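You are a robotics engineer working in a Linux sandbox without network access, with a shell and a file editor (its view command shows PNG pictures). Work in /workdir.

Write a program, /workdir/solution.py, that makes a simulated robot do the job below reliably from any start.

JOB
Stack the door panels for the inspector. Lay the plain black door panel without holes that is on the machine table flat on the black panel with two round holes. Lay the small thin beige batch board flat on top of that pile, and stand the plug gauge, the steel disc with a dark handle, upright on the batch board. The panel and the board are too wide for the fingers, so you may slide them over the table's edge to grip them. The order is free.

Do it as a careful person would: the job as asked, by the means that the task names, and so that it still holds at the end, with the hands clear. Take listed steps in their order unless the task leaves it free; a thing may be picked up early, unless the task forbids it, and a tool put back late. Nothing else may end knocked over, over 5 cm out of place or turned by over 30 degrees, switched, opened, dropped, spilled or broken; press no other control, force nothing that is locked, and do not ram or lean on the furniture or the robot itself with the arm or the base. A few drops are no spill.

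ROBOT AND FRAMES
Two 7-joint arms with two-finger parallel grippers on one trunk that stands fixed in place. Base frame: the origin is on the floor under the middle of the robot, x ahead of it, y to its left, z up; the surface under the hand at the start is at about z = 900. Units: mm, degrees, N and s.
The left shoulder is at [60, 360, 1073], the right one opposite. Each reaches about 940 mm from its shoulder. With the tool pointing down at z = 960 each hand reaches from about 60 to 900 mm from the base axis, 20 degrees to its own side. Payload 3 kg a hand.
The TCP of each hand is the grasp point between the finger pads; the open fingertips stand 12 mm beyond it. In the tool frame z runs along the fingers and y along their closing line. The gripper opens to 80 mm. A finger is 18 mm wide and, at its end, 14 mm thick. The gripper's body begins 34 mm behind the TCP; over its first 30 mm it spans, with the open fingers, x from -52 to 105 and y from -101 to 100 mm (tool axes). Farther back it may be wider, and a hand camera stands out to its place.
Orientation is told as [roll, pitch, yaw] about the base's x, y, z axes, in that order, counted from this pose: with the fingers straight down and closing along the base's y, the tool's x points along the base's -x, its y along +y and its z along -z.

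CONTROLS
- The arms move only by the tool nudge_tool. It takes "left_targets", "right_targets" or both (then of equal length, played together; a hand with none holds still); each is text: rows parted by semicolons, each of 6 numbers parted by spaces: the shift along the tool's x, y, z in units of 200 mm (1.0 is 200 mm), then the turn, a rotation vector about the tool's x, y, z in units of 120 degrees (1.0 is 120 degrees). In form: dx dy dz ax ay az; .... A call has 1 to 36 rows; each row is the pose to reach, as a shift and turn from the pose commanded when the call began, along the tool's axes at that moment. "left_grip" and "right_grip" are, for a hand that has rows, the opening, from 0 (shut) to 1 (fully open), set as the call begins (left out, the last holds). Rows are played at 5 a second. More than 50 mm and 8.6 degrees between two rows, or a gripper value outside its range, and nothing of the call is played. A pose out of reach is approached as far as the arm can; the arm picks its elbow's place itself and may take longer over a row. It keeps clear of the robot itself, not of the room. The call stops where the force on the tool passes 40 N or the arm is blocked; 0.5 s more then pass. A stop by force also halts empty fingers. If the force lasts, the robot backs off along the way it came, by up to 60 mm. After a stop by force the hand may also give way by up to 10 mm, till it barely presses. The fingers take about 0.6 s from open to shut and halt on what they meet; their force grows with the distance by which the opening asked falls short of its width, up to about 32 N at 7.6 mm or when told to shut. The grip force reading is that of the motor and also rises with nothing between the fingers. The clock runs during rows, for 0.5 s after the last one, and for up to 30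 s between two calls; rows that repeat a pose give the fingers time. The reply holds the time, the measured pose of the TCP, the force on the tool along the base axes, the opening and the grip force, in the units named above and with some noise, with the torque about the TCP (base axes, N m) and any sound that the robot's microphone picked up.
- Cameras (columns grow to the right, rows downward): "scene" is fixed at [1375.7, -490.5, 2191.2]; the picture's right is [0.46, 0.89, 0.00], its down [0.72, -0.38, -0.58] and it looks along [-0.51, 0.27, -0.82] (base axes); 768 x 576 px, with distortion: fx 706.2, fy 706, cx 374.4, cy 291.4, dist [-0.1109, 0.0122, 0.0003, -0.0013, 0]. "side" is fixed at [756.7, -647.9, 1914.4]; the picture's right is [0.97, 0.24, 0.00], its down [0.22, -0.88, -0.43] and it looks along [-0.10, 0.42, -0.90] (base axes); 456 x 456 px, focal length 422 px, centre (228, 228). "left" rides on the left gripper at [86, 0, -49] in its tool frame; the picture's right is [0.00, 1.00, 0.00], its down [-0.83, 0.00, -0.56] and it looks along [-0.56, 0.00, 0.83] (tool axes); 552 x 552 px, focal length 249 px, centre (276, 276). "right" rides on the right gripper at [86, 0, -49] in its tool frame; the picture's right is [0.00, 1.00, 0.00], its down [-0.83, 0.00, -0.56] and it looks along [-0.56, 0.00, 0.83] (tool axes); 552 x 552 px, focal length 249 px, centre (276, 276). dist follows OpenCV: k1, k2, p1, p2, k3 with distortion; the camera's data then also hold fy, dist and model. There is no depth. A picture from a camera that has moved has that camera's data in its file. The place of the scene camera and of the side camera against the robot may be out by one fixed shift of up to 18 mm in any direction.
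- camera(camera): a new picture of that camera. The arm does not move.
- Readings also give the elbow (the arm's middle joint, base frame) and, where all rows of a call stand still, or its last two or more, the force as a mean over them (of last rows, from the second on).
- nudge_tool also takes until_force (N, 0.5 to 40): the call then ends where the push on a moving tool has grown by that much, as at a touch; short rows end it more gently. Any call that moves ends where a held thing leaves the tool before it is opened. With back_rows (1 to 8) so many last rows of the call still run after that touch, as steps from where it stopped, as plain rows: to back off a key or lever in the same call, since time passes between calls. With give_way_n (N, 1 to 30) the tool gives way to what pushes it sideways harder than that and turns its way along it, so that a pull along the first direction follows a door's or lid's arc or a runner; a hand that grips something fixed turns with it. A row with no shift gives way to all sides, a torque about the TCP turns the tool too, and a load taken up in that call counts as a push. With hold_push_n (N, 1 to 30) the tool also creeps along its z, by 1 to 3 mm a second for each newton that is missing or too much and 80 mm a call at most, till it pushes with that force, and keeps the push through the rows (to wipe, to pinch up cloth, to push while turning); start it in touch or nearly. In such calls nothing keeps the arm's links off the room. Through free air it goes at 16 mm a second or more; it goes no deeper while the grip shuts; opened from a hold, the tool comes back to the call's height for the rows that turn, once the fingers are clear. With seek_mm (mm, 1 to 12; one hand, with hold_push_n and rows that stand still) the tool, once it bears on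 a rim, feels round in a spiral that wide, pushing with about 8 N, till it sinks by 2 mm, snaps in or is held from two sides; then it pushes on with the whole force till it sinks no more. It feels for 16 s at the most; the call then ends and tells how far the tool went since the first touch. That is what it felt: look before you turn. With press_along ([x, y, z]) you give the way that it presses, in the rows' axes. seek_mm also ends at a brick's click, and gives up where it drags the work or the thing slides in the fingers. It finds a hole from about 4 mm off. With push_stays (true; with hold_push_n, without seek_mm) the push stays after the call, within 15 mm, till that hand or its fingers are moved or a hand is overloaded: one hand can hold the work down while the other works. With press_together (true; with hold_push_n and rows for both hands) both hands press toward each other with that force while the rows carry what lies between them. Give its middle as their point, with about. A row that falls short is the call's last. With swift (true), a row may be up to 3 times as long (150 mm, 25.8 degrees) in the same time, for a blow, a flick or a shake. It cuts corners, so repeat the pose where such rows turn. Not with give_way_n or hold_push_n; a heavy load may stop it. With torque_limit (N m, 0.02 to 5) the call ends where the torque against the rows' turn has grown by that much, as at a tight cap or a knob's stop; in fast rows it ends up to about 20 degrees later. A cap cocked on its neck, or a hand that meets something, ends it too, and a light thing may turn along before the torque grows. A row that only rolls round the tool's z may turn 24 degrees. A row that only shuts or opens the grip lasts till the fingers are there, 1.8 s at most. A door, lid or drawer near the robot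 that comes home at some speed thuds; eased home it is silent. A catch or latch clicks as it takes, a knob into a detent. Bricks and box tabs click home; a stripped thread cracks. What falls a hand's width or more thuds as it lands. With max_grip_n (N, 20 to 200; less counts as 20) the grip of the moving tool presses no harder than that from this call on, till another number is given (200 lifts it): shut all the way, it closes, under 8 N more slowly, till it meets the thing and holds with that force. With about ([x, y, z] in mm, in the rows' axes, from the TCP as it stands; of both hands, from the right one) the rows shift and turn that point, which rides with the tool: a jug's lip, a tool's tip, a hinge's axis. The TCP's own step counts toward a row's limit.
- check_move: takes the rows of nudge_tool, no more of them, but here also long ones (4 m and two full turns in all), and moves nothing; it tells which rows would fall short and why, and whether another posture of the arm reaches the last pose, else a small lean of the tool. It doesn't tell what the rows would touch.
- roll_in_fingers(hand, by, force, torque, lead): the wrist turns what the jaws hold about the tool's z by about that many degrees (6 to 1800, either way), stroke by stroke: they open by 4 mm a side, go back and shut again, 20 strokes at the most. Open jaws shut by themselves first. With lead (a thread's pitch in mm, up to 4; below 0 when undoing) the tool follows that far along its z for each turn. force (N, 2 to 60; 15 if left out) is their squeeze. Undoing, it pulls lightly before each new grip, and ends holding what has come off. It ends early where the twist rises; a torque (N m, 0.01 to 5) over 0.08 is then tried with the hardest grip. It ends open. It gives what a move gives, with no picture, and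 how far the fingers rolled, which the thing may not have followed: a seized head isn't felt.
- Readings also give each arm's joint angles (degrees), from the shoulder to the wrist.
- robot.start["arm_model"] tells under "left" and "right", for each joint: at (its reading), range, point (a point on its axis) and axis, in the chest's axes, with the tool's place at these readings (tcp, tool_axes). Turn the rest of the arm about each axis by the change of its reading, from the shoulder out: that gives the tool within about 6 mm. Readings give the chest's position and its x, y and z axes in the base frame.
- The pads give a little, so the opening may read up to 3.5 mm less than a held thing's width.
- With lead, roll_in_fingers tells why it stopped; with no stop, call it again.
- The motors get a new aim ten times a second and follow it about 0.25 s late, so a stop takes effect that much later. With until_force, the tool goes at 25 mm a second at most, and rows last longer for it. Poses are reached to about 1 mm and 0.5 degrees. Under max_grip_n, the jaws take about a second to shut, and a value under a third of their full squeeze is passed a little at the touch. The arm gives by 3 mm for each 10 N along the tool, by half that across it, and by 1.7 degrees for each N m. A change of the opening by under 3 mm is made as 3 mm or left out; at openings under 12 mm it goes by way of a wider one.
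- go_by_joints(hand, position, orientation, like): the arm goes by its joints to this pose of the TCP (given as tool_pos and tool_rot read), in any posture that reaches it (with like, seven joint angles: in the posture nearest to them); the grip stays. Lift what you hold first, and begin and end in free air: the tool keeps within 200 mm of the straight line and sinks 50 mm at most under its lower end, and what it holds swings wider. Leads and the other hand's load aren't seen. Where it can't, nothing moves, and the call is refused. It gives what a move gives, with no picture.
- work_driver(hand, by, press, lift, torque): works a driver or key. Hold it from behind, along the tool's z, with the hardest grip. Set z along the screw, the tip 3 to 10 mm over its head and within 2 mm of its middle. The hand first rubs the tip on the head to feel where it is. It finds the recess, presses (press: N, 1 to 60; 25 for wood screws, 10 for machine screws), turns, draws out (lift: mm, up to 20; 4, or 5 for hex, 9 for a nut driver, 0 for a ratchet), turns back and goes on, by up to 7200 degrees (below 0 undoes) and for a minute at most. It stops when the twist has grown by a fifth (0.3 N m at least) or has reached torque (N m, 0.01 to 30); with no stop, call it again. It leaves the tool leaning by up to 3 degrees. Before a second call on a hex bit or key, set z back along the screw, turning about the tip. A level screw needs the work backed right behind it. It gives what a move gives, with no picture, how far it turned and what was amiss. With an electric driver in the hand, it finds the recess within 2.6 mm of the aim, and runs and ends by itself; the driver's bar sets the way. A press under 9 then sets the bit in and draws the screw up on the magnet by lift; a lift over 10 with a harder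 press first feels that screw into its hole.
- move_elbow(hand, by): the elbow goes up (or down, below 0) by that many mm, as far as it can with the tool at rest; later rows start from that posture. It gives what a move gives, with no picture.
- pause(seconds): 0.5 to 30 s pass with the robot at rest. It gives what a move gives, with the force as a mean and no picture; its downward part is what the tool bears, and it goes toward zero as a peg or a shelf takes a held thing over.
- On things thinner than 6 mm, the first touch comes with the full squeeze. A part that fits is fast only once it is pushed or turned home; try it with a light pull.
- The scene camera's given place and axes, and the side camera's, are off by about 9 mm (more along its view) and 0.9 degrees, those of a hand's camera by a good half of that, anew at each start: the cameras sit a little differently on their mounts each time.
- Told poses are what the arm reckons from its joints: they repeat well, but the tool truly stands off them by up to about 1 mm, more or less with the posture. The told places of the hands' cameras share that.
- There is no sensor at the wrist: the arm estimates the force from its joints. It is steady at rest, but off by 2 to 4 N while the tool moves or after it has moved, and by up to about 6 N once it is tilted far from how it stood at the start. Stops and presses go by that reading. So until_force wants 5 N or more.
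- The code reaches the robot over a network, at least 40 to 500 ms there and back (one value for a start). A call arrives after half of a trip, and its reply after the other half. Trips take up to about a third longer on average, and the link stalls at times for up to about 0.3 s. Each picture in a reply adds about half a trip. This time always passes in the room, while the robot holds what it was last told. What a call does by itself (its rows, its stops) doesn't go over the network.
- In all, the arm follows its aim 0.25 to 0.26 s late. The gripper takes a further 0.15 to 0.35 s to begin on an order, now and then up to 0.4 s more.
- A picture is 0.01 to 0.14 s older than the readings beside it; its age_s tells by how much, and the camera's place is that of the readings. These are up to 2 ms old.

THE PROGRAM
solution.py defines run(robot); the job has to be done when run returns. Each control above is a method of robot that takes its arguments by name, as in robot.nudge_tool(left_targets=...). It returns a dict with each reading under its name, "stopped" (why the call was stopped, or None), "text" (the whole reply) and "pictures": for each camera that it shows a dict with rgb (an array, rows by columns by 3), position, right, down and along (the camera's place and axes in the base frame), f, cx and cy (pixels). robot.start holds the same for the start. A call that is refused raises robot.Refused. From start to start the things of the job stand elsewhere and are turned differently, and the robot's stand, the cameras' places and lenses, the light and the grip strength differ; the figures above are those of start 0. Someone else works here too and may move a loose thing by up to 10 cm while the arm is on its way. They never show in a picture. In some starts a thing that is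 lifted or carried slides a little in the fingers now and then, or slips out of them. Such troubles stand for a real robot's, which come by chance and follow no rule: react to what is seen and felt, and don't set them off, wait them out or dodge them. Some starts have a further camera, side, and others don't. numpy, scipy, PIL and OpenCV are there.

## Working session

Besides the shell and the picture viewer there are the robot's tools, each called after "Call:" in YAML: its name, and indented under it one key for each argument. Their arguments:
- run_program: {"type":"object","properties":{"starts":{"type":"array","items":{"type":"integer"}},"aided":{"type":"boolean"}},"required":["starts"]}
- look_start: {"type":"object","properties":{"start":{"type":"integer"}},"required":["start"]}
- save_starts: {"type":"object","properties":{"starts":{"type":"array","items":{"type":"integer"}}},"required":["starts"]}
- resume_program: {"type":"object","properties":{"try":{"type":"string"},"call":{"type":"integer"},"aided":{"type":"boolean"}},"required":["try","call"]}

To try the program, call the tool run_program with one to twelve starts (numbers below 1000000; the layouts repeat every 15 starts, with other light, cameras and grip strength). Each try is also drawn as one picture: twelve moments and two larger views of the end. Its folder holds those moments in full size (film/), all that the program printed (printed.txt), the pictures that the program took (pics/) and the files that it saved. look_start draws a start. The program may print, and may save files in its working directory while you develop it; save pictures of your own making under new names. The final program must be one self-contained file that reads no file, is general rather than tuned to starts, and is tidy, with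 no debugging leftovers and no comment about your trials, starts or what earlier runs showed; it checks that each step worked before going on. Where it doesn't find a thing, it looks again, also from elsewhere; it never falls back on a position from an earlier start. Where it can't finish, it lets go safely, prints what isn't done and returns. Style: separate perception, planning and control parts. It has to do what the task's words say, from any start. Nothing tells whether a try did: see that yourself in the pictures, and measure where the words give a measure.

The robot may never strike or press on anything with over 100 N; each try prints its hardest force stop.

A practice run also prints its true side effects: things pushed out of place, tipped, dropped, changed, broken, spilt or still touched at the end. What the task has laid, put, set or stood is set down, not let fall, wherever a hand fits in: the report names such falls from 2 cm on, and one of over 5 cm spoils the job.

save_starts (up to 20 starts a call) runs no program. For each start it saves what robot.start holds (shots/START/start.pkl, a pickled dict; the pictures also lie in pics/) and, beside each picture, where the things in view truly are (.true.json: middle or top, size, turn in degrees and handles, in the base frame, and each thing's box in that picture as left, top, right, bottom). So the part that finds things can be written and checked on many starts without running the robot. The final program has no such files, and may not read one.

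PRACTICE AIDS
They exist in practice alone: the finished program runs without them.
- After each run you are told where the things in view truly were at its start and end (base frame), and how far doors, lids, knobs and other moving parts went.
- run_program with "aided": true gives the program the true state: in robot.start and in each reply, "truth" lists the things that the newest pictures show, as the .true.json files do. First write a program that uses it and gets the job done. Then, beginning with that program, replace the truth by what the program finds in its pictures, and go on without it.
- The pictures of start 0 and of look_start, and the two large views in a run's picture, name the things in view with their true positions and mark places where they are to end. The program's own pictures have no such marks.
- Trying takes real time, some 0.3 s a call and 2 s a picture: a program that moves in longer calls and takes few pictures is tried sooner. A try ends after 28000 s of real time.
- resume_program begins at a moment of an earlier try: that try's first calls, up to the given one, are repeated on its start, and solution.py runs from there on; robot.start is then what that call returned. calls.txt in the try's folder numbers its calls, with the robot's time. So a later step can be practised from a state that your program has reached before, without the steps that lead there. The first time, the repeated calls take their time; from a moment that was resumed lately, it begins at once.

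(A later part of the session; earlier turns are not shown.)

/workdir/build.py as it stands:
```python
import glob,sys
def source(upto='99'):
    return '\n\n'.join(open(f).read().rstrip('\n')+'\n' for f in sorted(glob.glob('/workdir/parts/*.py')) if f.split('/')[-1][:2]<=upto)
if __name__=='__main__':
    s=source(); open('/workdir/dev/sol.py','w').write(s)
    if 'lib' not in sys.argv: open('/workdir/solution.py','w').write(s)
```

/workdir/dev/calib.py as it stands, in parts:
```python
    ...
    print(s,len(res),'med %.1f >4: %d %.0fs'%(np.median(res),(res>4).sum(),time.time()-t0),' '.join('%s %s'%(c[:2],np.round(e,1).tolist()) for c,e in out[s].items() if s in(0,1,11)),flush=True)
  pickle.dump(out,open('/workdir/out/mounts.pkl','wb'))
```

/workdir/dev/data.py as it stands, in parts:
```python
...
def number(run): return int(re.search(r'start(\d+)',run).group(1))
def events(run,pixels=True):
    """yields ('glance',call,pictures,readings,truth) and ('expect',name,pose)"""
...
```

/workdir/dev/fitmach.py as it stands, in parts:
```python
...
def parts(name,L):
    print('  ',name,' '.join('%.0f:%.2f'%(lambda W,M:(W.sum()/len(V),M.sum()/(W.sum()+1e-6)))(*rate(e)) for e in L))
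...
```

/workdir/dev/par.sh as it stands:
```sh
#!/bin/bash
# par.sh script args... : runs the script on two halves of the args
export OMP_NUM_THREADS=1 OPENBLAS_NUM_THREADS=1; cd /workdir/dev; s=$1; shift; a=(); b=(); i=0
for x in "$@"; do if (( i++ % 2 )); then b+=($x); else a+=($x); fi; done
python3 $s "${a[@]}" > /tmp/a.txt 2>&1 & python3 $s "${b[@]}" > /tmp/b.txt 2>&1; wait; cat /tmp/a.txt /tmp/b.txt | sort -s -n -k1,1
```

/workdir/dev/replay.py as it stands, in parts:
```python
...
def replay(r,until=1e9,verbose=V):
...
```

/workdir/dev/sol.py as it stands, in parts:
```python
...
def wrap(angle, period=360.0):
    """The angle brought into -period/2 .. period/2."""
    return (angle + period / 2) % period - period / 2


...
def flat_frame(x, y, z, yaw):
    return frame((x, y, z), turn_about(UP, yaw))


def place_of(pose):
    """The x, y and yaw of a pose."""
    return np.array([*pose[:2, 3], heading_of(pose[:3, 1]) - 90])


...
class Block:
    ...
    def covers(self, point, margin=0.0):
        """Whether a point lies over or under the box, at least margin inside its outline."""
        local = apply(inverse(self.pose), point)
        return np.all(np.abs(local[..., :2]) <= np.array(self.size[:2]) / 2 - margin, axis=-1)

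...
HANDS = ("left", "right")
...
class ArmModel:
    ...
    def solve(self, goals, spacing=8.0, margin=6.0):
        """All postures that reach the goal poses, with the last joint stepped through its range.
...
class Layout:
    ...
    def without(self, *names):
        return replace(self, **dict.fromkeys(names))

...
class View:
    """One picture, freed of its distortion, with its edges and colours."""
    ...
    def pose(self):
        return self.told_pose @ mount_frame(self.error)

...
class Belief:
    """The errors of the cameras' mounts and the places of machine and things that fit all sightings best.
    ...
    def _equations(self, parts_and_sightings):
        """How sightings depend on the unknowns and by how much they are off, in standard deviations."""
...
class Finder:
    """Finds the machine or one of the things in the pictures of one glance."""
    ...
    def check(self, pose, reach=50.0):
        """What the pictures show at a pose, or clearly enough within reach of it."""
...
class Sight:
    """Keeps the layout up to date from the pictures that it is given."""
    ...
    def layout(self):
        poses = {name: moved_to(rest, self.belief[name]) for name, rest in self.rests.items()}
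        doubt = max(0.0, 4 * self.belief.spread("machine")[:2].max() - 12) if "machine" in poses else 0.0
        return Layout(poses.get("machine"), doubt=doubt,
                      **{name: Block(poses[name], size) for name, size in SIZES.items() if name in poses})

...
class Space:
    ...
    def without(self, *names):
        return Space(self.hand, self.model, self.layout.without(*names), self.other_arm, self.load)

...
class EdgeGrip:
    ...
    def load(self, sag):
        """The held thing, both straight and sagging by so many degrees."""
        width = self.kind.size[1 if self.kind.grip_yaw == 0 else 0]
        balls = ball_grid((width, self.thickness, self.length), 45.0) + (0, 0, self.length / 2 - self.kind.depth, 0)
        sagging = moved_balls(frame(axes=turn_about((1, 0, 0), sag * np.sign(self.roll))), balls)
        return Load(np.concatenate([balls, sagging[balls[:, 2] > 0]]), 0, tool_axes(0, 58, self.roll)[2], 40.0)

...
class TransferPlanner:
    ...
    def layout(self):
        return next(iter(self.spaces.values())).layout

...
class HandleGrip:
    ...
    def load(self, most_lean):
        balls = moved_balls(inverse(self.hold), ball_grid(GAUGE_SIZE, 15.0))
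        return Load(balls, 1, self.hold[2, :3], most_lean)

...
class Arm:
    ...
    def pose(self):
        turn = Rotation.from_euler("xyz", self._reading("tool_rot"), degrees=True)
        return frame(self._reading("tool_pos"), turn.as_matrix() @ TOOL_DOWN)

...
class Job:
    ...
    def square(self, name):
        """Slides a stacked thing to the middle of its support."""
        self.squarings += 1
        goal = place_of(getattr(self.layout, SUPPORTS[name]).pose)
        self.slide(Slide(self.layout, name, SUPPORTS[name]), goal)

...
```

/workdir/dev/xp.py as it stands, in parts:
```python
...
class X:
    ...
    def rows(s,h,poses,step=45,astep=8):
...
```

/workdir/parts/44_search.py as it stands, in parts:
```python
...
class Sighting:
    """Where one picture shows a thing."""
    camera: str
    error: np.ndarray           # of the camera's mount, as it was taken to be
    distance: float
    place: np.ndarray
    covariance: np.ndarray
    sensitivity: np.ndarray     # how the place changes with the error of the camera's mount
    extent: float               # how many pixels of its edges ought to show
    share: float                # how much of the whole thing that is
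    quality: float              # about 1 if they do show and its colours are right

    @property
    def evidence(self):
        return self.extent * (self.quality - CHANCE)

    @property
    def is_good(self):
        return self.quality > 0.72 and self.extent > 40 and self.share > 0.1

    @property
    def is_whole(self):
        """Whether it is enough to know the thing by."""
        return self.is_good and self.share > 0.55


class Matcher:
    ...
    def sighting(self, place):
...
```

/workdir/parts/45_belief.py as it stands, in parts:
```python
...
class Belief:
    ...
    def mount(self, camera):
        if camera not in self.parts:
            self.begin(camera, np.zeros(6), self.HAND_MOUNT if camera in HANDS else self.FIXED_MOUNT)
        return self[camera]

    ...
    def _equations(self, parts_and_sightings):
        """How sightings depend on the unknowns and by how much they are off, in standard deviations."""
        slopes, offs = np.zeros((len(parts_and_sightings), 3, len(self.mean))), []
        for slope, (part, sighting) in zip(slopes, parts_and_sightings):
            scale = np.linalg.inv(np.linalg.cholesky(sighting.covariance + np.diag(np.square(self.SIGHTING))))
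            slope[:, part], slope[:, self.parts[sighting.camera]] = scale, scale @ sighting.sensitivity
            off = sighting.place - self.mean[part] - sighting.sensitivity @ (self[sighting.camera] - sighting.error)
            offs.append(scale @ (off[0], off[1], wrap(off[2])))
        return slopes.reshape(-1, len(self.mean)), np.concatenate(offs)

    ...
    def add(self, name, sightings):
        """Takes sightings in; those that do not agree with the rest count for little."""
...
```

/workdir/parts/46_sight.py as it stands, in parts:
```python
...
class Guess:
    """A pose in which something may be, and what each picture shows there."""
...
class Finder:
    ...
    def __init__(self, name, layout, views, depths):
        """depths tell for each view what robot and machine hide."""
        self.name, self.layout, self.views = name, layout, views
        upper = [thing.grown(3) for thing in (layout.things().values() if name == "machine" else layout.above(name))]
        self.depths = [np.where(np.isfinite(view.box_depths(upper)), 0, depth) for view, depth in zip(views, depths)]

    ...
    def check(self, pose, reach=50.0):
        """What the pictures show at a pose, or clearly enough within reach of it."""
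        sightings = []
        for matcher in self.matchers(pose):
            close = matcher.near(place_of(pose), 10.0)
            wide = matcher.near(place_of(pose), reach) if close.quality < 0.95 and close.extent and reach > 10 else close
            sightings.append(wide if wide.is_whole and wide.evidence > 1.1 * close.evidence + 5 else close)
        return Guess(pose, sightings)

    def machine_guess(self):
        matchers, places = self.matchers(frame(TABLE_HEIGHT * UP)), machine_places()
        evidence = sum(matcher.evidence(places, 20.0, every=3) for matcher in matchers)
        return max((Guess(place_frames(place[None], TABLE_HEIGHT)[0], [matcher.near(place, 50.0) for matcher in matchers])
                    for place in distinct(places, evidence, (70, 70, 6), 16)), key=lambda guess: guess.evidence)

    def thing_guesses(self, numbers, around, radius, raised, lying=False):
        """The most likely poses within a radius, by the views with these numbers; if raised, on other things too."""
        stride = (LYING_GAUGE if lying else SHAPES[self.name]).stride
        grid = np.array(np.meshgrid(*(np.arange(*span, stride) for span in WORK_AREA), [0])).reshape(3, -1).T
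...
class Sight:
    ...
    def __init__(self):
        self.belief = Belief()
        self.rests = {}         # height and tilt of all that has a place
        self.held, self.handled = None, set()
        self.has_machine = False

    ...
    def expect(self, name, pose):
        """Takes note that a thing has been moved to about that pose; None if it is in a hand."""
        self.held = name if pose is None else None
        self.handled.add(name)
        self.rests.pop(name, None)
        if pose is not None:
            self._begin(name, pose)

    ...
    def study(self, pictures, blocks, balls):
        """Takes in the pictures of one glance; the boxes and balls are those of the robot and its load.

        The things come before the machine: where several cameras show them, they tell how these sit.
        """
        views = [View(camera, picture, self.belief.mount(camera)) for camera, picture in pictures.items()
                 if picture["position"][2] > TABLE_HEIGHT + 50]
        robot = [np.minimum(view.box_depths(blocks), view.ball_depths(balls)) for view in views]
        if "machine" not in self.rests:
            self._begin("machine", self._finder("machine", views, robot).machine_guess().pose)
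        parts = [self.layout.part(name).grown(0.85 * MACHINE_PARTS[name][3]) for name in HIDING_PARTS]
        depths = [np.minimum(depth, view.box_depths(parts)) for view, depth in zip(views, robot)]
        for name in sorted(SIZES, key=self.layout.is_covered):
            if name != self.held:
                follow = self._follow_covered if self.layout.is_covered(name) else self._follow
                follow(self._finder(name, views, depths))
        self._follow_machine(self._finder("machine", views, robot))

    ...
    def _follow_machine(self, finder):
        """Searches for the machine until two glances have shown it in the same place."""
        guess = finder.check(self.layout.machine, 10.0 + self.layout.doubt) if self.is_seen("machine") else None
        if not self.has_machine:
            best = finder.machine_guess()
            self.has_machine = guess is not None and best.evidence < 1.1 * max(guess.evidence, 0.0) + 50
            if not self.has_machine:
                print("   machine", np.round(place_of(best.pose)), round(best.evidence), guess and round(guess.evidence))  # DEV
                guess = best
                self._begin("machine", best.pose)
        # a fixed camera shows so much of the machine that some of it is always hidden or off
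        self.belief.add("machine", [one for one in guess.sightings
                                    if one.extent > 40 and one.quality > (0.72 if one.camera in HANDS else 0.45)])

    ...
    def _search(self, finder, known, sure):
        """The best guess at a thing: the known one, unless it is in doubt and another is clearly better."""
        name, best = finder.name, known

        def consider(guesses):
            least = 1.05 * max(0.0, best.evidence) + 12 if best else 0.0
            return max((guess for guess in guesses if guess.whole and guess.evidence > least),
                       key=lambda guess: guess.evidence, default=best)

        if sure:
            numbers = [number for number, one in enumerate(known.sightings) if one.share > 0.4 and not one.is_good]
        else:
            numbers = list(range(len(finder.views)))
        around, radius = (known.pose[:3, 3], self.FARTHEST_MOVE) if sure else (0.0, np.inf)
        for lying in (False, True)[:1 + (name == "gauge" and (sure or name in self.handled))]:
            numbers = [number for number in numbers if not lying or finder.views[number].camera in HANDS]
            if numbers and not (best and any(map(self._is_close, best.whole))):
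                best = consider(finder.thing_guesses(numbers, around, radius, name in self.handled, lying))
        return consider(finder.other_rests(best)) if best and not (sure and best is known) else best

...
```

View /workdir/out/sheet.png

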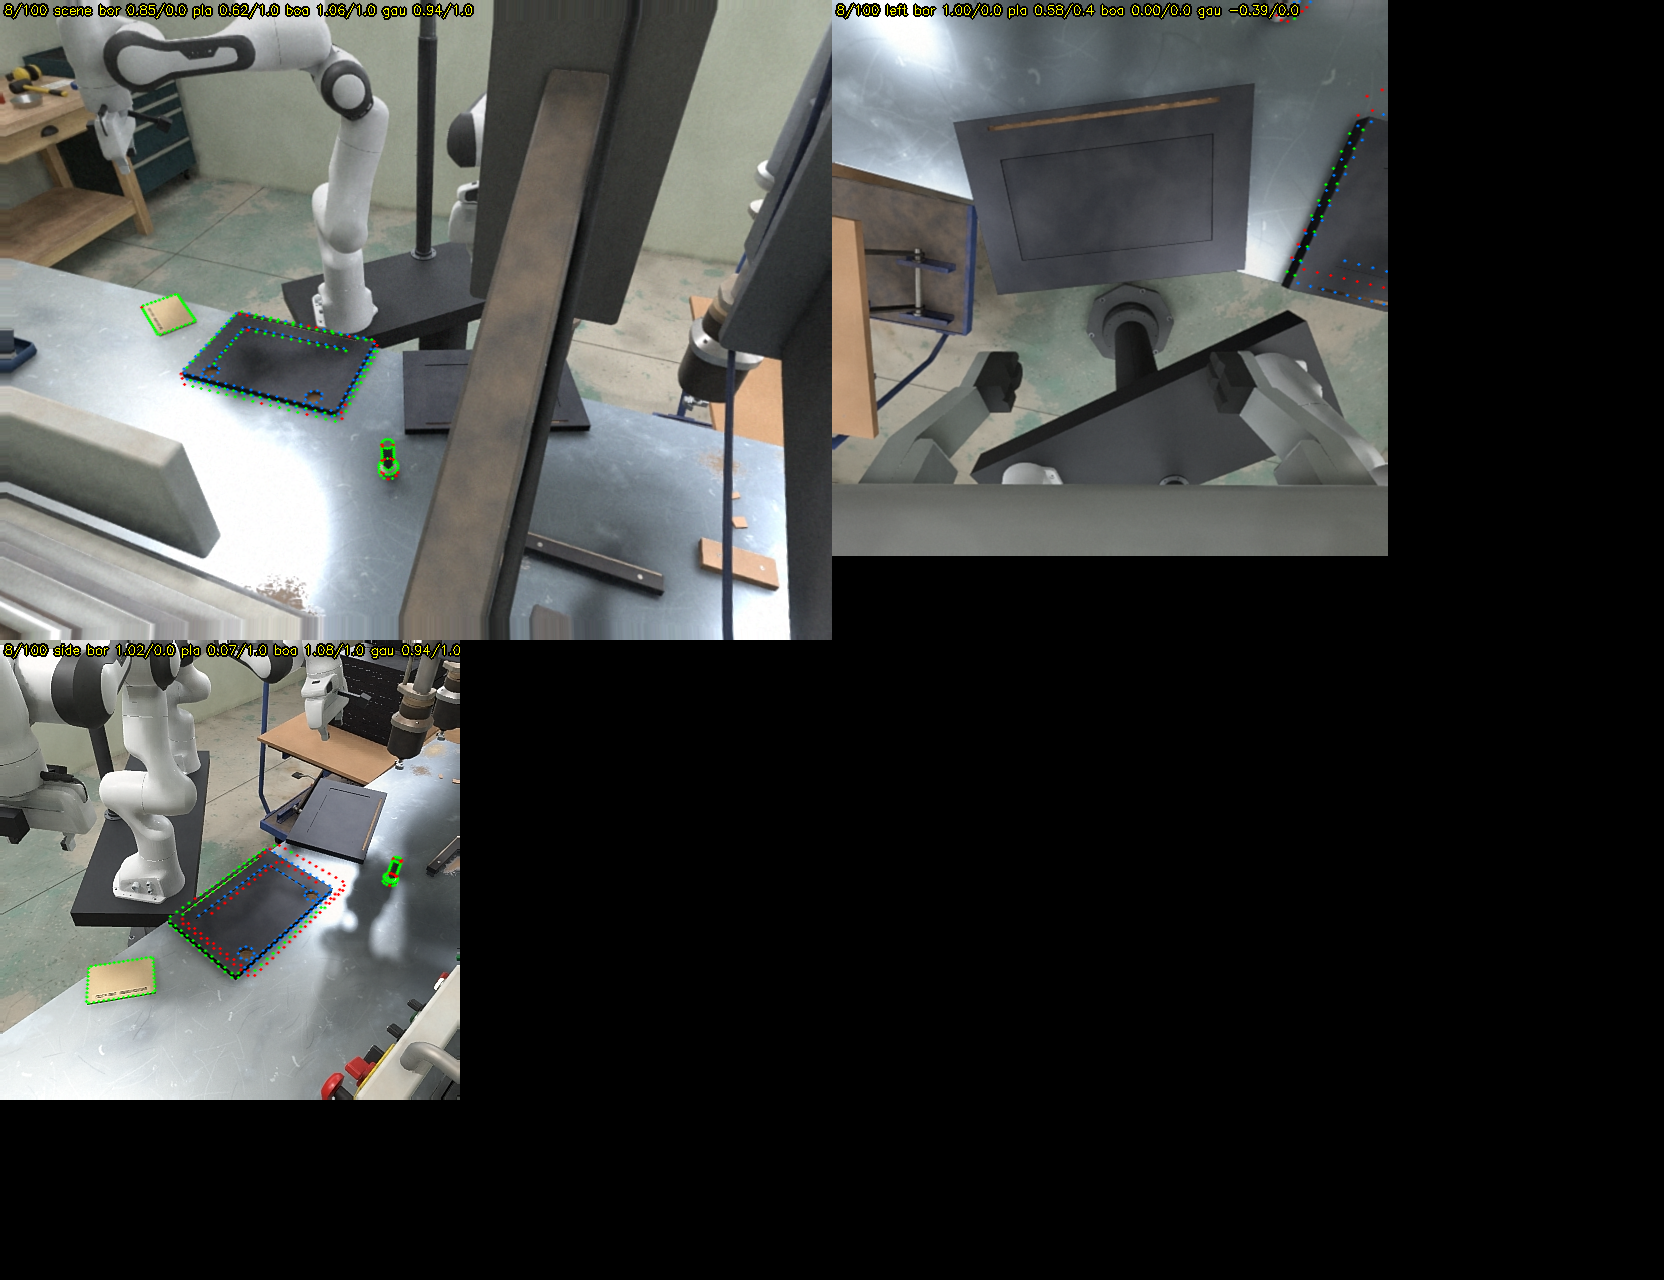

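```bash
cd /workdir/dev && export OMP_NUM_THREADS=1 OPENBLAS_NUM_THREADS=1 && cat > dbg.py <<'EOF'
"""dbg.py rundir call name : what the search sees for one thing at one glance"""
from replay import *
import contextlib,io
r,call,name=sys.argv[1],int(sys.argv[2]),sys.argv[3]
r=r if '/' in r else glob.glob('/workdir/runs/%s'%r)[0]
E=[e for e in events(r,False) if e[0]=='glance']; prev=[e[1] for e in E if e[1]<=call]; call=prev[-1]; true=[e for e in E if e[1]==call][0][4]
state={'on':False}
def fmt(g): return '%s ev %.0f | '%(np.round([*place_of(g.pose),g.pose[2,3]]).astype(int).tolist(),g.evidence)+' '.join('%s q%.2f s%.2f x%.0f %s'%(o.camera[:2],o.quality,o.share,o.extent,np.round(o.place).astype(int).tolist()) for o in g.sightings)
tg,ck=Finder.thing_guesses,Sight._search
def tg2(self,*a,**k):
    out=tg(self,*a,**k)
    if state['on'] and self.name==name:
        print('guesses',a[0],a[2:],file=sys.stderr)
        for g in out: print('  ',fmt(g),file=sys.stderr)
    return out
def s2(self,finder,known,sure):
    if state['on'] and finder.name==name:
        if known: print('known',sure,fmt(known),file=sys.stderr)
        if name in true:
            t=true[name]; print('truth',fmt(finder.check(flat_frame(*t['centre'],t['yaw']),10.)),file=sys.stderr)
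    out=ck(self,finder,known,sure)
    if state['on'] and finder.name==name and out: print('best',fmt(out),file=sys.stderr)
    return out
Finder.thing_guesses=tg2; Sight._search=s2
st=Sight.study; cnt=[0]
def st2(self,pics,*a):
    state['on']=any(p['file']==q['file'] for p in pics.values() for q in [e for e in E if e[1]==call][0][2].values()); return st(self,pics,*a)
Sight.study=st2
with contextlib.redirect_stdout(io.StringIO()): replay(r,call)
EOF
python3 dbg.py 027_start8 104 plain
```

```text
known False [608, -237, 68, 909] ev 375 | sc q0.39 s0.86 x760 [613, -236, 66] le q0.61 s1.00 x1209 [603, -224, 68] si q1.02 s1.00 x500 [612, -234, 66]
truth [611, -235, -114, 909] ev 371 | sc q0.40 s0.86 x760 [613, -237, -114] le q0.61 s1.00 x1211 [604, -225, -113] si q1.02 s1.00 x500 [612, -235, -114]
guesses [0, 1, 2] (inf, True, False)
   [374, -604, 47, 927] ev 640 | sc q0.84 s1.00 x826 [373, -606, 47] le q0.76 s0.37 x485 [362, -609, 48] si q0.82 s1.00 x750 [332, -635, 47]
   [613, -234, 67, 909] ev 371 | sc q0.40 s0.86 x760 [613, -236, 66] le q0.61 s1.00 x1211 [605, -224, 67] si q1.02 s1.00 x500 [612, -235, 66]
   [331, -636, 47, 927] ev 507 | sc q0.83 s1.00 x827 [373, -606, 47] le q0.36 s0.26 x332 [318, -639, 47] si q0.82 s1.00 x750 [332, -635, 47]
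   [604, -224, 68, 909] ev 380 | sc q0.38 s0.86 x759 [612, -235, 66] le q0.62 s1.00 x1210 [603, -224, 68] si q1.02 s1.00 x500 [612, -235, 66]
best [374, -604, 47, 927] ev 640 | sc q0.84 s1.00 x826 [373, -606, 47] le q0.76 s0.37 x485 [362, -609, 48] si q0.82 s1.00 x750 [332, -635, 47]
```

```bash
cd /workdir/dev && export OMP_NUM_THREADS=1 OPENBLAS_NUM_THREADS=1 && cat show.py calib.py | head -70; python3 - <<'EOF'
from replay import *
import contextlib,io
r='/workdir/runs/027_start8'
for call in (0,12,23,30,49,62,81,86,104):
    with contextlib.redirect_stdout(io.StringIO()): S,pics,hid=replay(r,call) if call in (81,104) else (None,None,None)
    if S: print(call,{c:np.round(S.belief[c],1).tolist() for c in ('left','right','scene','side')})
print(pickle.load(open('/workdir/out/mounts.pkl','rb')).get(8))
EOF
```

```text
"""Overlays for perception work."""
from calib import *
from overlay import sheet
from frames import start
def draw(im,m,place,k=1):
    poses=m._poses(place[None]); (w,),(sh,),(ma,),q=m._match(poses,0.); x,y,z,*_,facing=m._edges(poses,m.shape.edges); v=m.view
    for i in range(len(w)):
        if not facing[0,i] or z[0,i]<30: continue
        p=(np.array([x[0,i],y[0,i]])*v.focus+v.centre+.5)*k-.5
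        if np.abs(p).max()<5000: cv2.circle(im,tuple(np.int32(p*16)),14,(0,120,255) if not sh[i] else (0,255,0) if ma[i]>.5 else (255,0,0),-1,cv2.LINE_AA,4)
    return q[0]
def overlay(S,pics,hid,cams,label='',names=('bored','plain','board','gauge'),k=1,edges=False):
    L=S.layout; ims=[]
    for c in cams:
        if c not in pics: continue
        v=View(c,pics[c],S.belief.mount(c)); d0=np.minimum(v.box_depths(hid[0]),v.ball_depths(hid[1]))
        d=np.minimum(d0,v.box_depths([L.part(n).grown(.85*MACHINE_PARTS[n][3]) for n in HIDING_PARTS])); im=v.rgb.copy(); txt=label+' '+c
        if edges: im[v.gaps[:DIRECTIONS].min(0)==0]=(255,255,0)
        im=cv2.resize(im,None,fx=k,fy=k)
        for n in names:
            pose=L.machine if n=='machine' else getattr(L,n) and getattr(L,n).pose
            if pose is None: continue
            m=Finder(n,L,[v],[d0 if n=='machine' else d]).matchers(pose)[0]; draw(im,m,place_of(pose),k); g=m.sighting(place_of(pose)); txt+=' %s %.2f/%.1f'%(n[:3],g.quality,g.share)
        cv2.putText(im,txt,(4,14),0,.42,(0,0,0),3); cv2.putText(im,txt,(4,14),0,.42,(255,255,0),1); ims.append(im)
    return ims
if __name__=='__main__':
    ims=[]
    for a in sys.argv[1:]:
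        s,*cams=a.split(','); d=start(int(s)); S=Sight(); h=hiders(int(s),d); S.study(d['pictures'],*h); ims+=overlay(S,d['pictures'],h,cams,s)
    sheet(ims,3 if max(i.shape[1] for i in ims)<600 else 2,'/workdir/out/sheet.png')
"""Mount errors of the recorded runs, from the true places of the things."""
from data import *
import time
SH=SHAPES
ORDER=['bored','plain','board','gauge']
def tblock(n,t): return Block(flat_frame(*t['centre'],t['yaw']),SIZES[n])
def arms(s,read):
    ms=T.models(s%15); return {h:robot_balls(ms[h],read[h+'_joint angles']) for h in HANDS}
def rawpose(read,h): return frame(read[h+'_tool_pos'],Rotation.from_euler('xyz',read[h+'_tool_rot'],degrees=True).as_matrix()@TOOL_DOWN)
HIDE=["near bit","far bit","near head","far head","head carriers","carrier arms","control box","gantry"]
def hiders(s,read):
    ms=T.models(s%15); H=[hand_hiders(ms[h],read[h+'_joint angles'],rawpose(read,h),read[h+'_width']) for h in HANDS]
    return H[0][0]+H[1][0],np.concatenate([H[0][1],H[1][1]])
def depths(v,s,read,true,name):
    L=T.layout(s)
    if not hasattr(v,'base'):
        blocks,balls=hiders(s,read); v.robot=np.minimum(v.box_depths(blocks),v.ball_depths(balls))
        v.base=np.minimum(v.robot,v.box_depths([L.part(p).grown(MACHINE_PARTS[p][3]*.85) for p in HIDE]))
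    above=[tblock(n,true[n]).grown(3) for n in ORDER[ORDER.index(name)+1:] if n in true] if name in ORDER else [tblock(n,t).grown(3) for n,t in true.items()]
    return np.where(np.isfinite(v.box_depths(above)),0,v.robot if name=='machine' else v.base)
def usable(true): return {n:t for n,t in true.items() if t['tilt']<1 and t['centre'][2]<(990 if n=='gauge' else 942)}
def holding(read): return any(read[h+'_width']<40 for h in HANDS)
if __name__=='__main__':
  out={}
  for r in RUNS:
    s=number(r); G=glances(r); B=Belief(); t0=time.time()
    for _,call,pics,read,true in G:
        if holding(read): continue
        V=[View(c,p,B.mount(c)) for c,p in pics.items() if p['position'][2]>960]
        for n,t in usable(true).items():
            pl=np.array([*t['centre'][:2],t['yaw']])
            if n not in B.parts or np.abs(B.guess[B.parts[n]]-pl).max()>.3: B.begin(n,pl,(.3,.3,.1))
            S=[Matcher(v,SH[n],frame((0,0,t['centre'][2])),depths(v,s,read,true,n)).near(pl,50 if call<25 and v.camera not in HANDS else 14) for v in V]
            S=[g for g in S if g.is_whole]
            if S: B.add(n,S)
    out[s]={c:B[c].copy() for c in G[0][2]}; _,offs=B._equations(list(B.sightings.values())); res=np.linalg.norm(offs.reshape(-1,3),axis=1)
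    print(s,len(res),'med %.1f >4: %d %.0fs'%(np.median(res),(res>4).sum(),time.time()-t0),' '.join('%s %s'%(c[:2],np.round(e,1).tolist()) for c,e in out[s].items() if s in(0,1,11)),flush=True)
  pickle.dump(out,open('/workdir/out/mounts.pkl','wb'))
81 {'left': [-8.9, 9.2, -27.9, -0.7, -0.8, -0.7], 'right': [-2.8, 1.4, 5.6, 0.3, -0.1, -0.6], 'scene': [-11.2, 3.7, 13.8, -0.9, -0.6, -0.2], 'side': [-6.9, 4.8, 11.3, -0.4, -0.4, 0.0]}
104 {'left': [-8.8, 9.6, -26.0, -0.7, -1.2, -0.7], 'right': [-4.0, 1.1, 5.0, 0.3, -0.0, -0.5], 'scene': [-14.2, 3.0, 13.1, -0.9, -0.5, -0.2], 'side': [-10.5, 5.6, 11.5, -0.4, -0.2, -0.0]}
{'scene': array([-11.82266917,   1.5014801 ,   7.71961505,  -0.9019916 ,
        -0.5409266 ,  -0.18476843]), 'right': array([-2.90375364,  0.26155261,  3.76020461,  0.13477708, -0.16799633,
       -0.48263042]), 'left': array([0., 0., 0., 0., 0., 0.]), 'side': array([-6.19051853,  8.92269145, 10.37083003, -0.1815902 , -0.49874914,
        0.1165205 ])}
```

```bash
cd /workdir/dev && export OMP_NUM_THREADS=1 OPENBLAS_NUM_THREADS=1 && cat > res.py <<'EOF'
"""res.py rundir call [camera]: sightings in the belief and their residuals"""
from replay import *
import contextlib,io
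r=glob.glob('/workdir/runs/%s'%sys.argv[1])[0]
names={}
b0=Belief.begin
def b1(self,name,*a): b0(self,name,*a); names[self.parts[name][0]]=name
Belief.begin=b1
with contextlib.redirect_stdout(io.StringIO()): S,pics,hid=replay(r,int(sys.argv[2]))
B=S.belief; items=list(B.sightings.values()); _,offs=B._equations(items)
for (part,g),o in zip(items,offs.reshape(-1,3)):
    if g.camera in sys.argv[3:] or len(sys.argv)<4: print(names[part[0]],g.camera,'d%.0f q%.2f s%.2f x%.0f'%(g.distance,g.quality,g.share,g.extent),'place',np.round(g.place,1),'belief',np.round(B.mean[part],1),'err',np.round(g.error[:3]),'sd',np.round(np.sqrt(np.diag(g.covariance)),1),'res',np.round(o,1))
print({c:np.round(B[c],1).tolist() for c in ('left','right','scene','side') if c in B.parts})
EOF
python3 res.py 027_start8 81 left
```

```text
machine left d662 q1.34 s0.03 x164 place [598.1 -65.9 -44.7] belief [ 641.7 -136.2  -45. ] err [0. 0. 0.] sd [70.3 71.1  0.5] res [0.1 2.5 4.3]
plain left d229 q1.03 s0.23 x403 place [ 803.7 -180.4 -261.3] belief [ 791.1 -180.1 -261.3] err [ -7.  14. -14.] sd [0.3 0.3 0.2] res [ 0.9 -1.6  0.5]
machine left d151 q1.43 s0.02 x110 place [ 638.7 -133.2  -45.2] belief [ 641.7 -136.2  -45. ] err [ -4.   8. -24.] sd [71.  70.4  0.2] res [-0.   0.3  0.5]
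plain left d368 q0.80 s0.71 x846 place [ 755.2 -105.1   67.4] belief [ 747.  -121.1   67.7] err [ -7.  11. -27.] sd [0.4 0.5 0.2] res [ 7.8  8.4 -0.6]
machine left d400 q1.21 s0.13 x828 place [ 640.5 -133.6  -45.5] belief [ 641.7 -136.2  -45. ] err [ -7.  12. -31.] sd [0.5 0.6 0.1] res [-0.5 -0.3 -0.5]
plain left d193 q0.93 s0.15 x198 place [ 744.8 -121.6   67.5] belief [ 747.  -121.1   67.7] err [ -7.  10. -30.] sd [0.5 0.4 0.3] res [-0.8 -0.8  0.7]
machine left d149 q1.43 s0.01 x81 place [ 633.9 -135.6  -44.8] belief [ 641.7 -136.2  -45. ] err [ -7.  11. -28.] sd [70.5 70.9  0.7] res [-0.1  2.5 -2. ]
{'left': [-8.9, 9.2, -27.9, -0.7, -0.8, -0.7], 'right': [-2.8, 1.4, 5.6, 0.3, -0.1, -0.6], 'scene': [-11.2, 3.7, 13.8, -0.9, -0.6, -0.2], 'side': [-6.9, 4.8, 11.3, -0.4, -0.4, 0.0]}
```

```bash
cd /workdir/dev && export OMP_NUM_THREADS=1 OPENBLAS_NUM_THREADS=1 && sed -i "s#^RUNS=.*#RUNS=sorted(glob.glob('/workdir/runs/'+os.environ.get('R','02[245]')+'_start*'),key=number)#" data.py && cat > resall.py <<'EOF'
"""dump all sightings with their residuals against the true places"""
from replay import *
import contextlib,io
for a in sys.argv[1:]:
    r=glob.glob('/workdir/runs/%s'%a)[0]; rows=[]; M=T.layout(number(r)).machine
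    E=iter([e for e in events(r,False) if e[0]=='glance']); cur={}
    G={e[2][list(e[2])[0]]['file']:e for e in E}
    st=Sight.study; ad=Belief.add
    def st2(self,pics,*x): cur['e']=G[pics[list(pics)[0]]['file']]; cur['S']=self; return st(self,pics,*x)
    def ad2(self,name,S):
        t=cur['e'][4].get(name); pl=place_of(M) if name=='machine' else t and np.array([*t['centre'][:2],t['yaw']])
        for g in S:
            sl,of=self._equations([(self.parts[name],g)]); inn=math.sqrt(of@np.linalg.solve(sl@self.covariance@sl.T+np.eye(3),of))
            rows.append((cur['e'][1],name,g,pl,inn))
        return ad(self,name,S)
    Sight.study=st2; Belief.add=ad2
    with contextlib.redirect_stdout(io.StringIO()): replay(r)
    Sight.study=st; Belief.add=ad; B=cur['S'].belief
    pickle.dump((rows,{c:B[c].copy() for c in ('left','right','scene','side') if c in B.parts}),open('/workdir/out/res_%s.pkl'%a,'wb'))
    print(number(r),a,{c:np.round(B[c][:3]).astype(int).tolist() for c in HANDS if c in B.parts},flush=True)
EOF
(timeout 570 ./par.sh resall.py 027_start8 027_start6 027_start11 027_start13 026_start0 025_start3 025_start5 025_start9 024_start1 024_start2 024_start7 024_start12); cat /tmp/a.txt /tmp/b.txt | tail -3
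```

```text
0 026_start0 {'left': [2, -5, 0], 'right': [0, -2, 4]}
1 024_start1 {'left': [-2, 3, -8], 'right': [1, -2, -5]}
2 024_start2 {'left': [-5, 3, 2], 'right': [4, 1, -2]}
3 025_start3 {'left': [-4, 3, -17], 'right': [4, -4, 7]}
5 025_start5 {'left': [4, 3, -4], 'right': [2, -1, -2]}
6 027_start6 {'left': [0, -5, -2], 'right': [7, -4, -1]}
7 024_start7 {'left': [-2, 1, 0], 'right': [-3, 2, 6]}
8 027_start8 {'left': [-9, 10, -25], 'right': [-3, 0, 5]}
9 025_start9 {'left': [-2, 6, -8], 'right': [-4, 1, -3]}
11 027_start11 {'left': [5, 5, 11], 'right': [2, 0, 6]}
12 024_start12 {'left': [-3, -3, -6], 'right': [1, -4, 1]}
13 027_start13 {'left': [5, -3, 6], 'right': [-1, 4, 0]}
9 025_start9 {'left': [-2, 6, -8], 'right': [-4, 1, -3]}
2 024_start2 {'left': [-5, 3, 2], 'right': [4, 1, -2]}
12 024_start12 {'left': [-3, -3, -6], 'right': [1, -4, 1]}
```

```bash
cd /workdir/dev && cat > resan.py <<'EOF'
from data import *
import collections
R=[]
for f in glob.glob('/workdir/out/res_*.pkl'):
    rows,mounts=pickle.load(open(f,'rb'))
    for call,name,g,pl,inn in rows:
        if g.camera not in HANDS or pl is None: continue
        off=g.place-pl+g.sensitivity@g.error; off[2]=0 if name=='gauge' else wrap(off[2],180)
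        C=g.covariance+np.diag([1,1,.06])+g.sensitivity@np.diag(np.square(Belief.HAND_MOUNT))@g.sensitivity.T
        z=math.sqrt(off@np.linalg.solve(C,off)); R.append((name,g,z,inn,f[-15:-4],call))
for kind in ('machine','part','whole'):
    sel=[r for r in R if (r[0]=='machine')==(kind=='machine') and (kind=='machine' or r[1].is_whole==(kind=='whole'))]
    print(kind)
    for lo,hi in ((40,80),(80,150),(150,250),(250,400),(400,800),(800,9999)):
        z=np.array([r[2] for r in sel if lo<=r[1].extent<hi]); i=np.array([r[3] for r in sel if lo<=r[1].extent<hi])
        if len(z): print('  ext',lo,hi,'n',len(z),'z med %.1f >3.5: %d >5: %d | innov med %.1f >3.5: %d >5: %d'%(np.median(z),(z>3.5).sum(),(z>5).sum(),np.median(i),(i>3.5).sum(),(i>5).sum()))
for r in sorted(R,key=lambda r:-r[2])[:22]: print(r[4],r[5],r[0],r[1].camera,'d%.0f q%.2f s%.2f x%.0f'%(r[1].distance,r[1].quality,r[1].share,r[1].extent),'z %.1f inn %.1f'%(r[2],r[3]))
EOF
python3 resan.py
```

```text
machine
  ext 40 80 n 17 z med 1.1 >3.5: 0 >5: 0 | innov med 0.3 >3.5: 0 >5: 0
  ext 80 150 n 29 z med 1.0 >3.5: 1 >5: 0 | innov med 0.4 >3.5: 4 >5: 1
  ext 150 250 n 41 z med 1.2 >3.5: 2 >5: 1 | innov med 0.7 >3.5: 1 >5: 0
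  ext 250 400 n 42 z med 1.2 >3.5: 0 >5: 0 | innov med 0.6 >3.5: 0 >5: 0
  ext 400 800 n 63 z med 1.4 >3.5: 1 >5: 1 | innov med 0.5 >3.5: 3 >5: 1
  ext 800 9999 n 18 z med 1.7 >3.5: 2 >5: 1 | innov med 0.9 >3.5: 1 >5: 1
part
  ext 40 80 n 2 z med 0.8 >3.5: 0 >5: 0 | innov med 1.4 >3.5: 0 >5: 0
  ext 80 150 n 3 z med 0.7 >3.5: 0 >5: 0 | innov med 0.8 >3.5: 0 >5: 0
  ext 150 250 n 8 z med 1.7 >3.5: 1 >5: 1 | innov med 1.3 >3.5: 3 >5: 3
  ext 250 400 n 19 z med 1.8 >3.5: 0 >5: 0 | innov med 1.7 >3.5: 0 >5: 0
  ext 400 800 n 50 z med 1.6 >3.5: 1 >5: 1 | innov med 1.0 >3.5: 0 >5: 0
  ext 800 9999 n 7 z med 1.7 >3.5: 0 >5: 0 | innov med 0.3 >3.5: 0 >5: 0
whole
  ext 40 80 n 1 z med 0.8 >3.5: 0 >5: 0 | innov med 0.6 >3.5: 0 >5: 0
  ext 80 150 n 6 z med 1.4 >3.5: 0 >5: 0 | innov med 0.6 >3.5: 0 >5: 0
  ext 150 250 n 59 z med 1.2 >3.5: 0 >5: 0 | innov med 0.6 >3.5: 0 >5: 0
  ext 250 400 n 59 z med 1.2 >3.5: 1 >5: 0 | innov med 0.7 >3.5: 0 >5: 0
  ext 400 800 n 57 z med 1.6 >3.5: 0 >5: 0 | innov med 0.4 >3.5: 2 >5: 0
  ext 800 9999 n 102 z med 1.7 >3.5: 2 >5: 0 | innov med 0.4 >3.5: 0 >5: 0
_027_start8 102 plain left d577 q0.76 s0.37 x485 z 77.1 inn 0.2
_026_start0 0 machine left d435 q1.24 s0.09 x490 z 9.1 inn 0.9
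_027_start8 0 machine left d662 q1.34 s0.03 x164 z 7.9 inn 1.3
_027_start8 83 plain left d193 q0.93 s0.15 x198 z 7.8 inn 6.7
_027_start8 79 machine left d400 q1.21 s0.13 x828 z 7.6 inn 2.3
_027_start8 63 machine left d151 q1.43 s0.02 x110 z 4.5 inn 2.8
_025_start3 0 machine left d566 q1.43 s0.03 x162 z 4.1 inn 0.7
027_start11 308 board left d136 q1.06 s0.80 x370 z 3.9 inn 2.1
027_start13 0 bored left d521 q0.87 s0.81 x978 z 3.9 inn 0.4
_025_start3 112 machine left d354 q1.10 s0.15 x973 z 3.9 inn 6.4
_027_start8 79 plain left d368 q0.80 s0.71 x846 z 3.8 inn 0.6
_025_start3 64 machine right d226 q1.32 s0.05 x348 z 3.3 inn 3.1
_025_start9 61 machine left d344 q0.89 s0.12 x770 z 3.2 inn 1.2
_027_start6 239 plain right d259 q1.00 s0.88 x1380 z 3.1 inn 1.2
_025_start3 239 machine right d629 q1.35 s0.04 x245 z 3.1 inn 0.3
_024_start1 93 plain left d187 q1.06 s0.15 x236 z 3.1 inn 5.3
_027_start6 0 machine right d826 q1.17 s0.11 x588 z 3.1 inn 0.2
027_start11 0 bored left d469 q0.92 s0.63 x948 z 3.1 inn 0.2
_025_start3 0 gauge right d419 q1.00 s1.00 x208 z 3.1 inn 0.0
_025_start3 56 plain right d296 q1.01 s0.90 x1628 z 3.0 inn 0.0
027_start11 23 bored left d927 q0.76 s0.70 x506 z 3.0 inn 3.8
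_025_start3 19 board right d489 q1.11 s0.66 x171 z 3.0 inn 1.3
```

```bash
cd /workdir && python3 - <<'EOF'
import re
def sub(f,a,b):
    s=open(f).read(); assert s.count(a)==1,(f,a,s.count(a)); open(f,'w').write(s.replace(a,b))
f='parts/45_belief.py'
sub(f,'''            scale = np.linalg.inv(np.linalg.cholesky(sighting.covariance + np.diag(np.square(self.SIGHTING))))
            slope[:, part], slope[:, self.parts[sighting.camera]] = scale, scale @ sighting.sensitivity
            off = sighting.place - self.mean[part] - sighting.sensitivity @ (self[sighting.camera] - sighting.error)
''','''            mount, covariance = self.parts[sighting.camera], sighting.covariance + np.diag(np.square(self.SIGHTING))
            if not sighting.calibrates:
                covariance += sighting.sensitivity @ self.covariance[np.ix_(mount, mount)] @ sighting.sensitivity.T
            scale = np.linalg.inv(np.linalg.cholesky(covariance))
            slope[:, part], slope[:, mount] = scale, sighting.calibrates * scale @ sighting.sensitivity
            off = sighting.place - self.mean[part] - sighting.sensitivity @ (self.mean[mount] - sighting.error)
''')
f='parts/44_search.py'
sub(f,'''    quality: float              # about 1 if they do show and its colours are right
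''','''    quality: float              # about 1 if they do show and its colours are right
    calibrates: bool = True     # whether it is safe enough from mistakes to tell how the camera sits
''')
f='parts/46_sight.py'
sub(f,'''        self.belief.add("machine", [one for one in guess.sightings
                                    if one.extent > 40 and one.quality > (0.72 if one.camera in HANDS else 0.45)])''',
'''        self.belief.add("machine", [replace(one, calibrates=False) for one in guess.sightings
                                    if one.extent > 150 and one.quality > (0.72 if one.camera in HANDS else 0.45)])''')
sub(f,'''        self.name, self.layout, self.views = name, layout, views
''','''        self.name, self.layout, self.views, self.bare_depths = name, layout, views, depths
''')
sub(f,'''            sightings.append(wide if wide.is_whole and wide.evidence > 1.1 * close.evidence + 5 else close)
        return Guess(pose, sightings)
''','''            sightings.append(wide if wide.is_whole and wide.evidence > 1.1 * close.evidence + 5 else close)
        guess = Guess(pose, sightings)
        return Guess(pose, [replace(one, quality=0.0) for one in sightings]) if self._is_other_panel(guess) else guess

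    def _is_other_panel(self, guess):
        """Whether what is taken for the plain panel fits the bored one better."""
        bored = self.layout.bored
        if self.name != "plain" or bored is None or not bored.covers(guess.pose[:3, 3]):
            return False
        other = Finder("bored", self.layout.without("plain"), self.views, self.bare_depths)
        return other.check(bored.pose, 10.0).evidence > max(0.0, guess.evidence)
''')
sub(f,'''        self.held, self.handled = None, set()
''','''        self.held = None
        self.handled = {}       # thing: the number of glances since the robot last moved it
''')
sub(f,'''        self.handled.add(name)
''','''        self.handled[name] = 0
''')
sub(f,'''        views = [View(camera, picture, self.belief.mount(camera)) for camera, picture in pictures.items()
''','''        self.handled = {name: glances + 1 for name, glances in self.handled.items()}
        views = [View(camera, picture, self.belief.mount(camera)) for camera, picture in pictures.items()
''')
sub(f,'''        around, radius = (known.pose[:3, 3], self.FARTHEST_MOVE) if sure else (0.0, np.inf)
''','''        around = known.pose[:3, 3] if known else 0.0
        radius = self.FARTHEST_MOVE * (1 if sure else 1 + self.handled.get(name, np.inf))
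''')
EOF
python3 build.py lib; cd dev; timeout 570 ./par.sh resall.py 027_start8 027_start11 025_start3 026_start0; python3 resan.py | tail -22 | head -8; R=027 ./par.sh replay.py 8 11
```

```text
0 026_start0 {'left': [2, -6, 0], 'right': [-1, -3, 4]}
3 025_start3 {'left': [-2, -1, 0], 'right': [4, -4, 6]}
8 027_start8 {'left': [-1, -1, -2], 'right': [-3, 0, 5]}
11 027_start11 {'left': [5, 5, 12], 'right': [2, 0, 5]}
_026_start0 0 machine left d435 q1.24 s0.09 x490 z 9.1 inn 0.9
_027_start8 0 machine left d662 q1.34 s0.03 x164 z 7.9 inn 1.3
_025_start3 0 machine left d566 q1.43 s0.03 x162 z 4.1 inn 0.7
027_start13 0 bored left d521 q0.87 s0.81 x978 z 3.9 inn 0.4
027_start11 308 board left d135 q1.06 s0.80 x370 z 3.9 inn 1.6
_025_start9 61 machine left d344 q0.89 s0.12 x770 z 3.2 inn 1.2
_027_start6 239 plain right d259 q1.00 s0.88 x1380 z 3.1 inn 1.2
_024_start1 93 plain left d187 q1.06 s0.15 x236 z 3.1 inn 5.3
   machine [ 654. -124.  -45.] 1347 None
   machine [350. 400.   0.] 3754 None
8 call 11 [] 3.4s gau* 1,7,0 0.0d
8 call 79 ['left'] 0.8s plain UNSURE
8 call 102 ['left'] 0.8s plain UNSURE
8 call 142 [] 0.8s pla 84,-478,18 -19.2d
8 call 145 ['right'] 1.7s pla 84,-478,18 -19.2d
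8 call 195 ['right'] 0.6s boa*(MOVED) 1,1,0 -0.2d
8 SUM glances 33 time 37 max 9 machine 2,2 -0.1d pla 1.4/2.3 bor 0.8/3.6 boa 1.0/1.8 gau 1.6/7.0
11 call 0 ['right', 'left'] 9.7s bor* -6,-4,0 0.5d | boa* -8,-6,0 0.4d | gau* -8,-2,0 0.0d
11 call 14 [] 2.3s bor* -7,-4,0 0.7d | boa* -8,-7,0 0.3d | gau* -8,-1,0 0.0d
11 call 23 ['left'] 0.4s boa* -4,-7,0 0.1d
11 call 33 ['left'] 0.4s boa* -4,-5,0 -0.0d
11 call 43 ['left'] 0.4s boa* -3,-5,0 0.0d
11 call 57 [] 0.3s boa* -4,-5,0 0.0d
11 call 62 ['right'] 0.4s boa* -5,-4,0 -0.0d
11 call 175 ['right'] 0.5s boa(MOVED) 13,-2,0 0.8d
11 SUM glances 32 time 25 max 10 machine -1,-4 0.1d pla 1.8/2.4 bor 2.1/7.9 boa 1.6/10.3 gau 1.2/8.4
```

```bash
cd /workdir/dev && export OMP_NUM_THREADS=1 OPENBLAS_NUM_THREADS=1 && (python3 dbg.py 027_start8 79 plain > /tmp/a.txt 2>&1 & python3 dbg.py 027_start8 102 plain > /tmp/b.txt 2>&1; wait; cat /tmp/a.txt /tmp/b.txt); python3 res.py 027_start8 102 | grep -v machine | cut -c1-200
```

```text
known False [728, -115, 60, 909] ev 130 | sc q0.39 s0.92 x855 [733, -115, 61] le q0.42 s1.00 x1280 [738, -112, 62] si q0.98 s0.95 x374 [749, -119, 66]
truth [747, -119, -113, 909] ev 227 | sc q0.31 s0.92 x856 [736, -116, -117] le q0.57 s1.00 x1279 [744, -120, -113] si q0.98 s0.95 x374 [749, -119, -114]
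guesses [0, 1, 2] (280.0, True, False)
   [749, -119, 66, 909] ev 267 | sc q0.30 s0.92 x856 [736, -114, 63] le q0.60 s1.00 x1280 [748, -111, 67] si q0.98 s0.95 x374 [749, -119, 66]
best [749, -119, 66, 909] ev 267 | sc q0.30 s0.92 x856 [736, -114, 63] le q0.60 s1.00 x1280 [748, -111, 67] si q0.98 s0.95 x374 [749, -119, 66]
known False [608, -237, 68, 909] ev 526 | sc q0.42 s0.86 x753 [611, -234, 66] le q0.72 s1.00 x1312 [610, -231, 66] si q1.01 s1.00 x496 [613, -232, 66]
truth [611, -235, -114, 909] ev 511 | sc q0.42 s0.86 x753 [612, -234, -114] le q0.71 s1.00 x1313 [610, -230, -114] si q1.01 s1.00 x497 [613, -232, -114]
guesses [0, 1, 2] (280.0, True, False)
   [613, -232, 66, 909] ev 515 | sc q0.42 s0.86 x754 [614, -235, 66] le q0.71 s1.00 x1313 [610, -231, 66] si q1.01 s1.00 x497 [613, -232, 66]
   [609, -230, 66, 909] ev 515 | sc q0.42 s0.86 x754 [614, -235, 66] le q0.71 s1.00 x1313 [610, -231, 66] si q1.01 s1.00 x497 [613, -232, 66]
best [608, -237, 68, 909] ev 526 | sc q0.42 s0.86 x753 [611, -234, 66] le q0.72 s1.00 x1312 [610, -231, 66] si q1.01 s1.00 x496 [613, -232, 66]
bored right d256 q1.01 s0.55 x890 place [ 336.1 -598.6   46.4] belief [ 338.1 -605.    46.9] err [0. 0. 0.] sd [0.3 0.3 0.2] res [-0.7  0.5 -0.8]
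bored side d1078 q1.06 s1.00 x800 place [ 337.8 -604.5   47. ] belief [ 338.1 -605.    46.9] err [-4.  9.  6.] sd [0.8 0.8 0.3] res [-0.   0.2  0.3]
bored scene d1224 q0.99 s1.00 x885 place [ 338.4 -605.2   47. ] belief [ 338.1 -605.    46.9] err [-11.   4.   6.] sd [0.7 0.7 0.3] res [0.2 0.  0.3]
plain side d1478 q1.03 s0.93 x472 place [ 792.7 -178.8 -261. ] belief [ 792.6 -178.7 -261.5] err [-7.  9.  9.] sd [1.3 1.8 0.7] res [-0.   0.4  0.7]
board side d986 q1.08 s1.00 x206 place [  51.  -817.9   11.7] belief [  51.9 -817.7   11.7] err [-4.  9.  6.] sd [1.4 1.2 1.5] res [-0.2 -0.1  0. ]
board scene d1453 q1.06 s1.00 x144 place [  50.3 -817.9   11.2] belief [  51.9 -817.7   11.7] err [-11.   4.   6.] sd [2.7 1.7 2.2] res [-0.5 -0.  -0.2]
gauge right d448 q1.01 s1.00 x179 place [ 714.8 -502.2    0. ] belief [ 704.1 -505.3    0. ] err [ 1.  1. -1.] sd [  2.1   0.9 100. ] res [ 0.3 -0.2  0. ]
gauge scene d976 q0.99 s1.00 x154 place [ 704.3 -505.1    0. ] belief [ 704.1 -505.3    0. ] err [-11.   4.   6.] sd [  1.6   1.2 100. ] res [0.  0.1 0. ]
gauge side d1194 q1.00 s1.00 x107 place [ 705.2 -504.7    0. ] belief [ 704.1 -505.3    0. ] err [-4.  9.  7.] sd [  2.3   3.2 100. ] res [ 0.4 -0.   0. ]
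bored right d343 q0.95 s0.97 x1480 place [ 333.9 -600.8   46.7] belief [ 338.1 -605.    46.9] err [1. 1. 1.] sd [0.3 0.2 0.1] res [ 0.4 -0.7  0.3]
gauge right d492 q1.02 s0.83 x153 place [ 705.3 -502.4    0. ] belief [ 704.1 -505.3    0. ] err [-1.  1.  4.] sd [  1.9   1.  100. ] res [0.2 0.3 0. ]
plain right d343 q0.99 s1.00 x1378 place [ 789.9 -180.9 -261.9] belief [ 792.6 -178.7 -261.5] err [-1.  1.  3.] sd [0.2 0.3 0.1] res [ 0.1 -0.2 -0.1]
gauge right d506 q0.95 s0.65 x172 place [ 700.9 -509.2    0. ] belief [ 704.1 -505.3    0. ] err [-2.  0.  3.] sd [  0.8   1.5 100. ] res [-0.5 -0.2  0. ]
board right d245 q1.10 s1.00 x459 place [  52.2 -816.7   11.6] belief [  51.9 -817.7   11.7] err [-2.  0.  4.] sd [0.4 0.3 0.4] res [0.3 0.1 0. ]
plain left d219 q0.97 s0.25 x432 place [ 794.3 -178.5 -261.4] belief [ 792.6 -178.7 -261.5] err [0. 0. 0.] sd [0.3 0.2 0.1] res [-0.2 -0.1 -0.1]
plain side d1512 q0.98 s0.95 x374 place [ 748.6 -119.    66.2] belief [ 748.7 -116.1   67.1] err [-7.  8.  8.] sd [1.6 1.9 0.8] res [-0.2 -0.7 -1. ]
plain left d180 q0.98 s0.21 x283 place [ 749.2 -115.3   67.2] belief [ 748.7 -116.1   67.1] err [-0. -1. -1.] sd [0.2 0.3 0.1] res [0.1 0.3 0.3]
plain side d1389 q1.01 s1.00 x496 place [ 613.4 -232.2   66.3] belief [ 613.4 -232.3   66.3] err [-4.  9.  6.] sd [1.2 1.6 0.6] res [ 0.  0. -0.]
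{'left': [-0.1, -1.0, -1.6, 0.1, -0.0, 0.1], 'right': [-3.2, 0.7, 3.9, 0.2, -0.2, -0.6], 'scene': [-11.0, 4.3, 6.5, -0.8, -0.5, -0.2], 'side': [-4.3, 9.5, 6.9, -0.1, -0.5, 0.1]}
```

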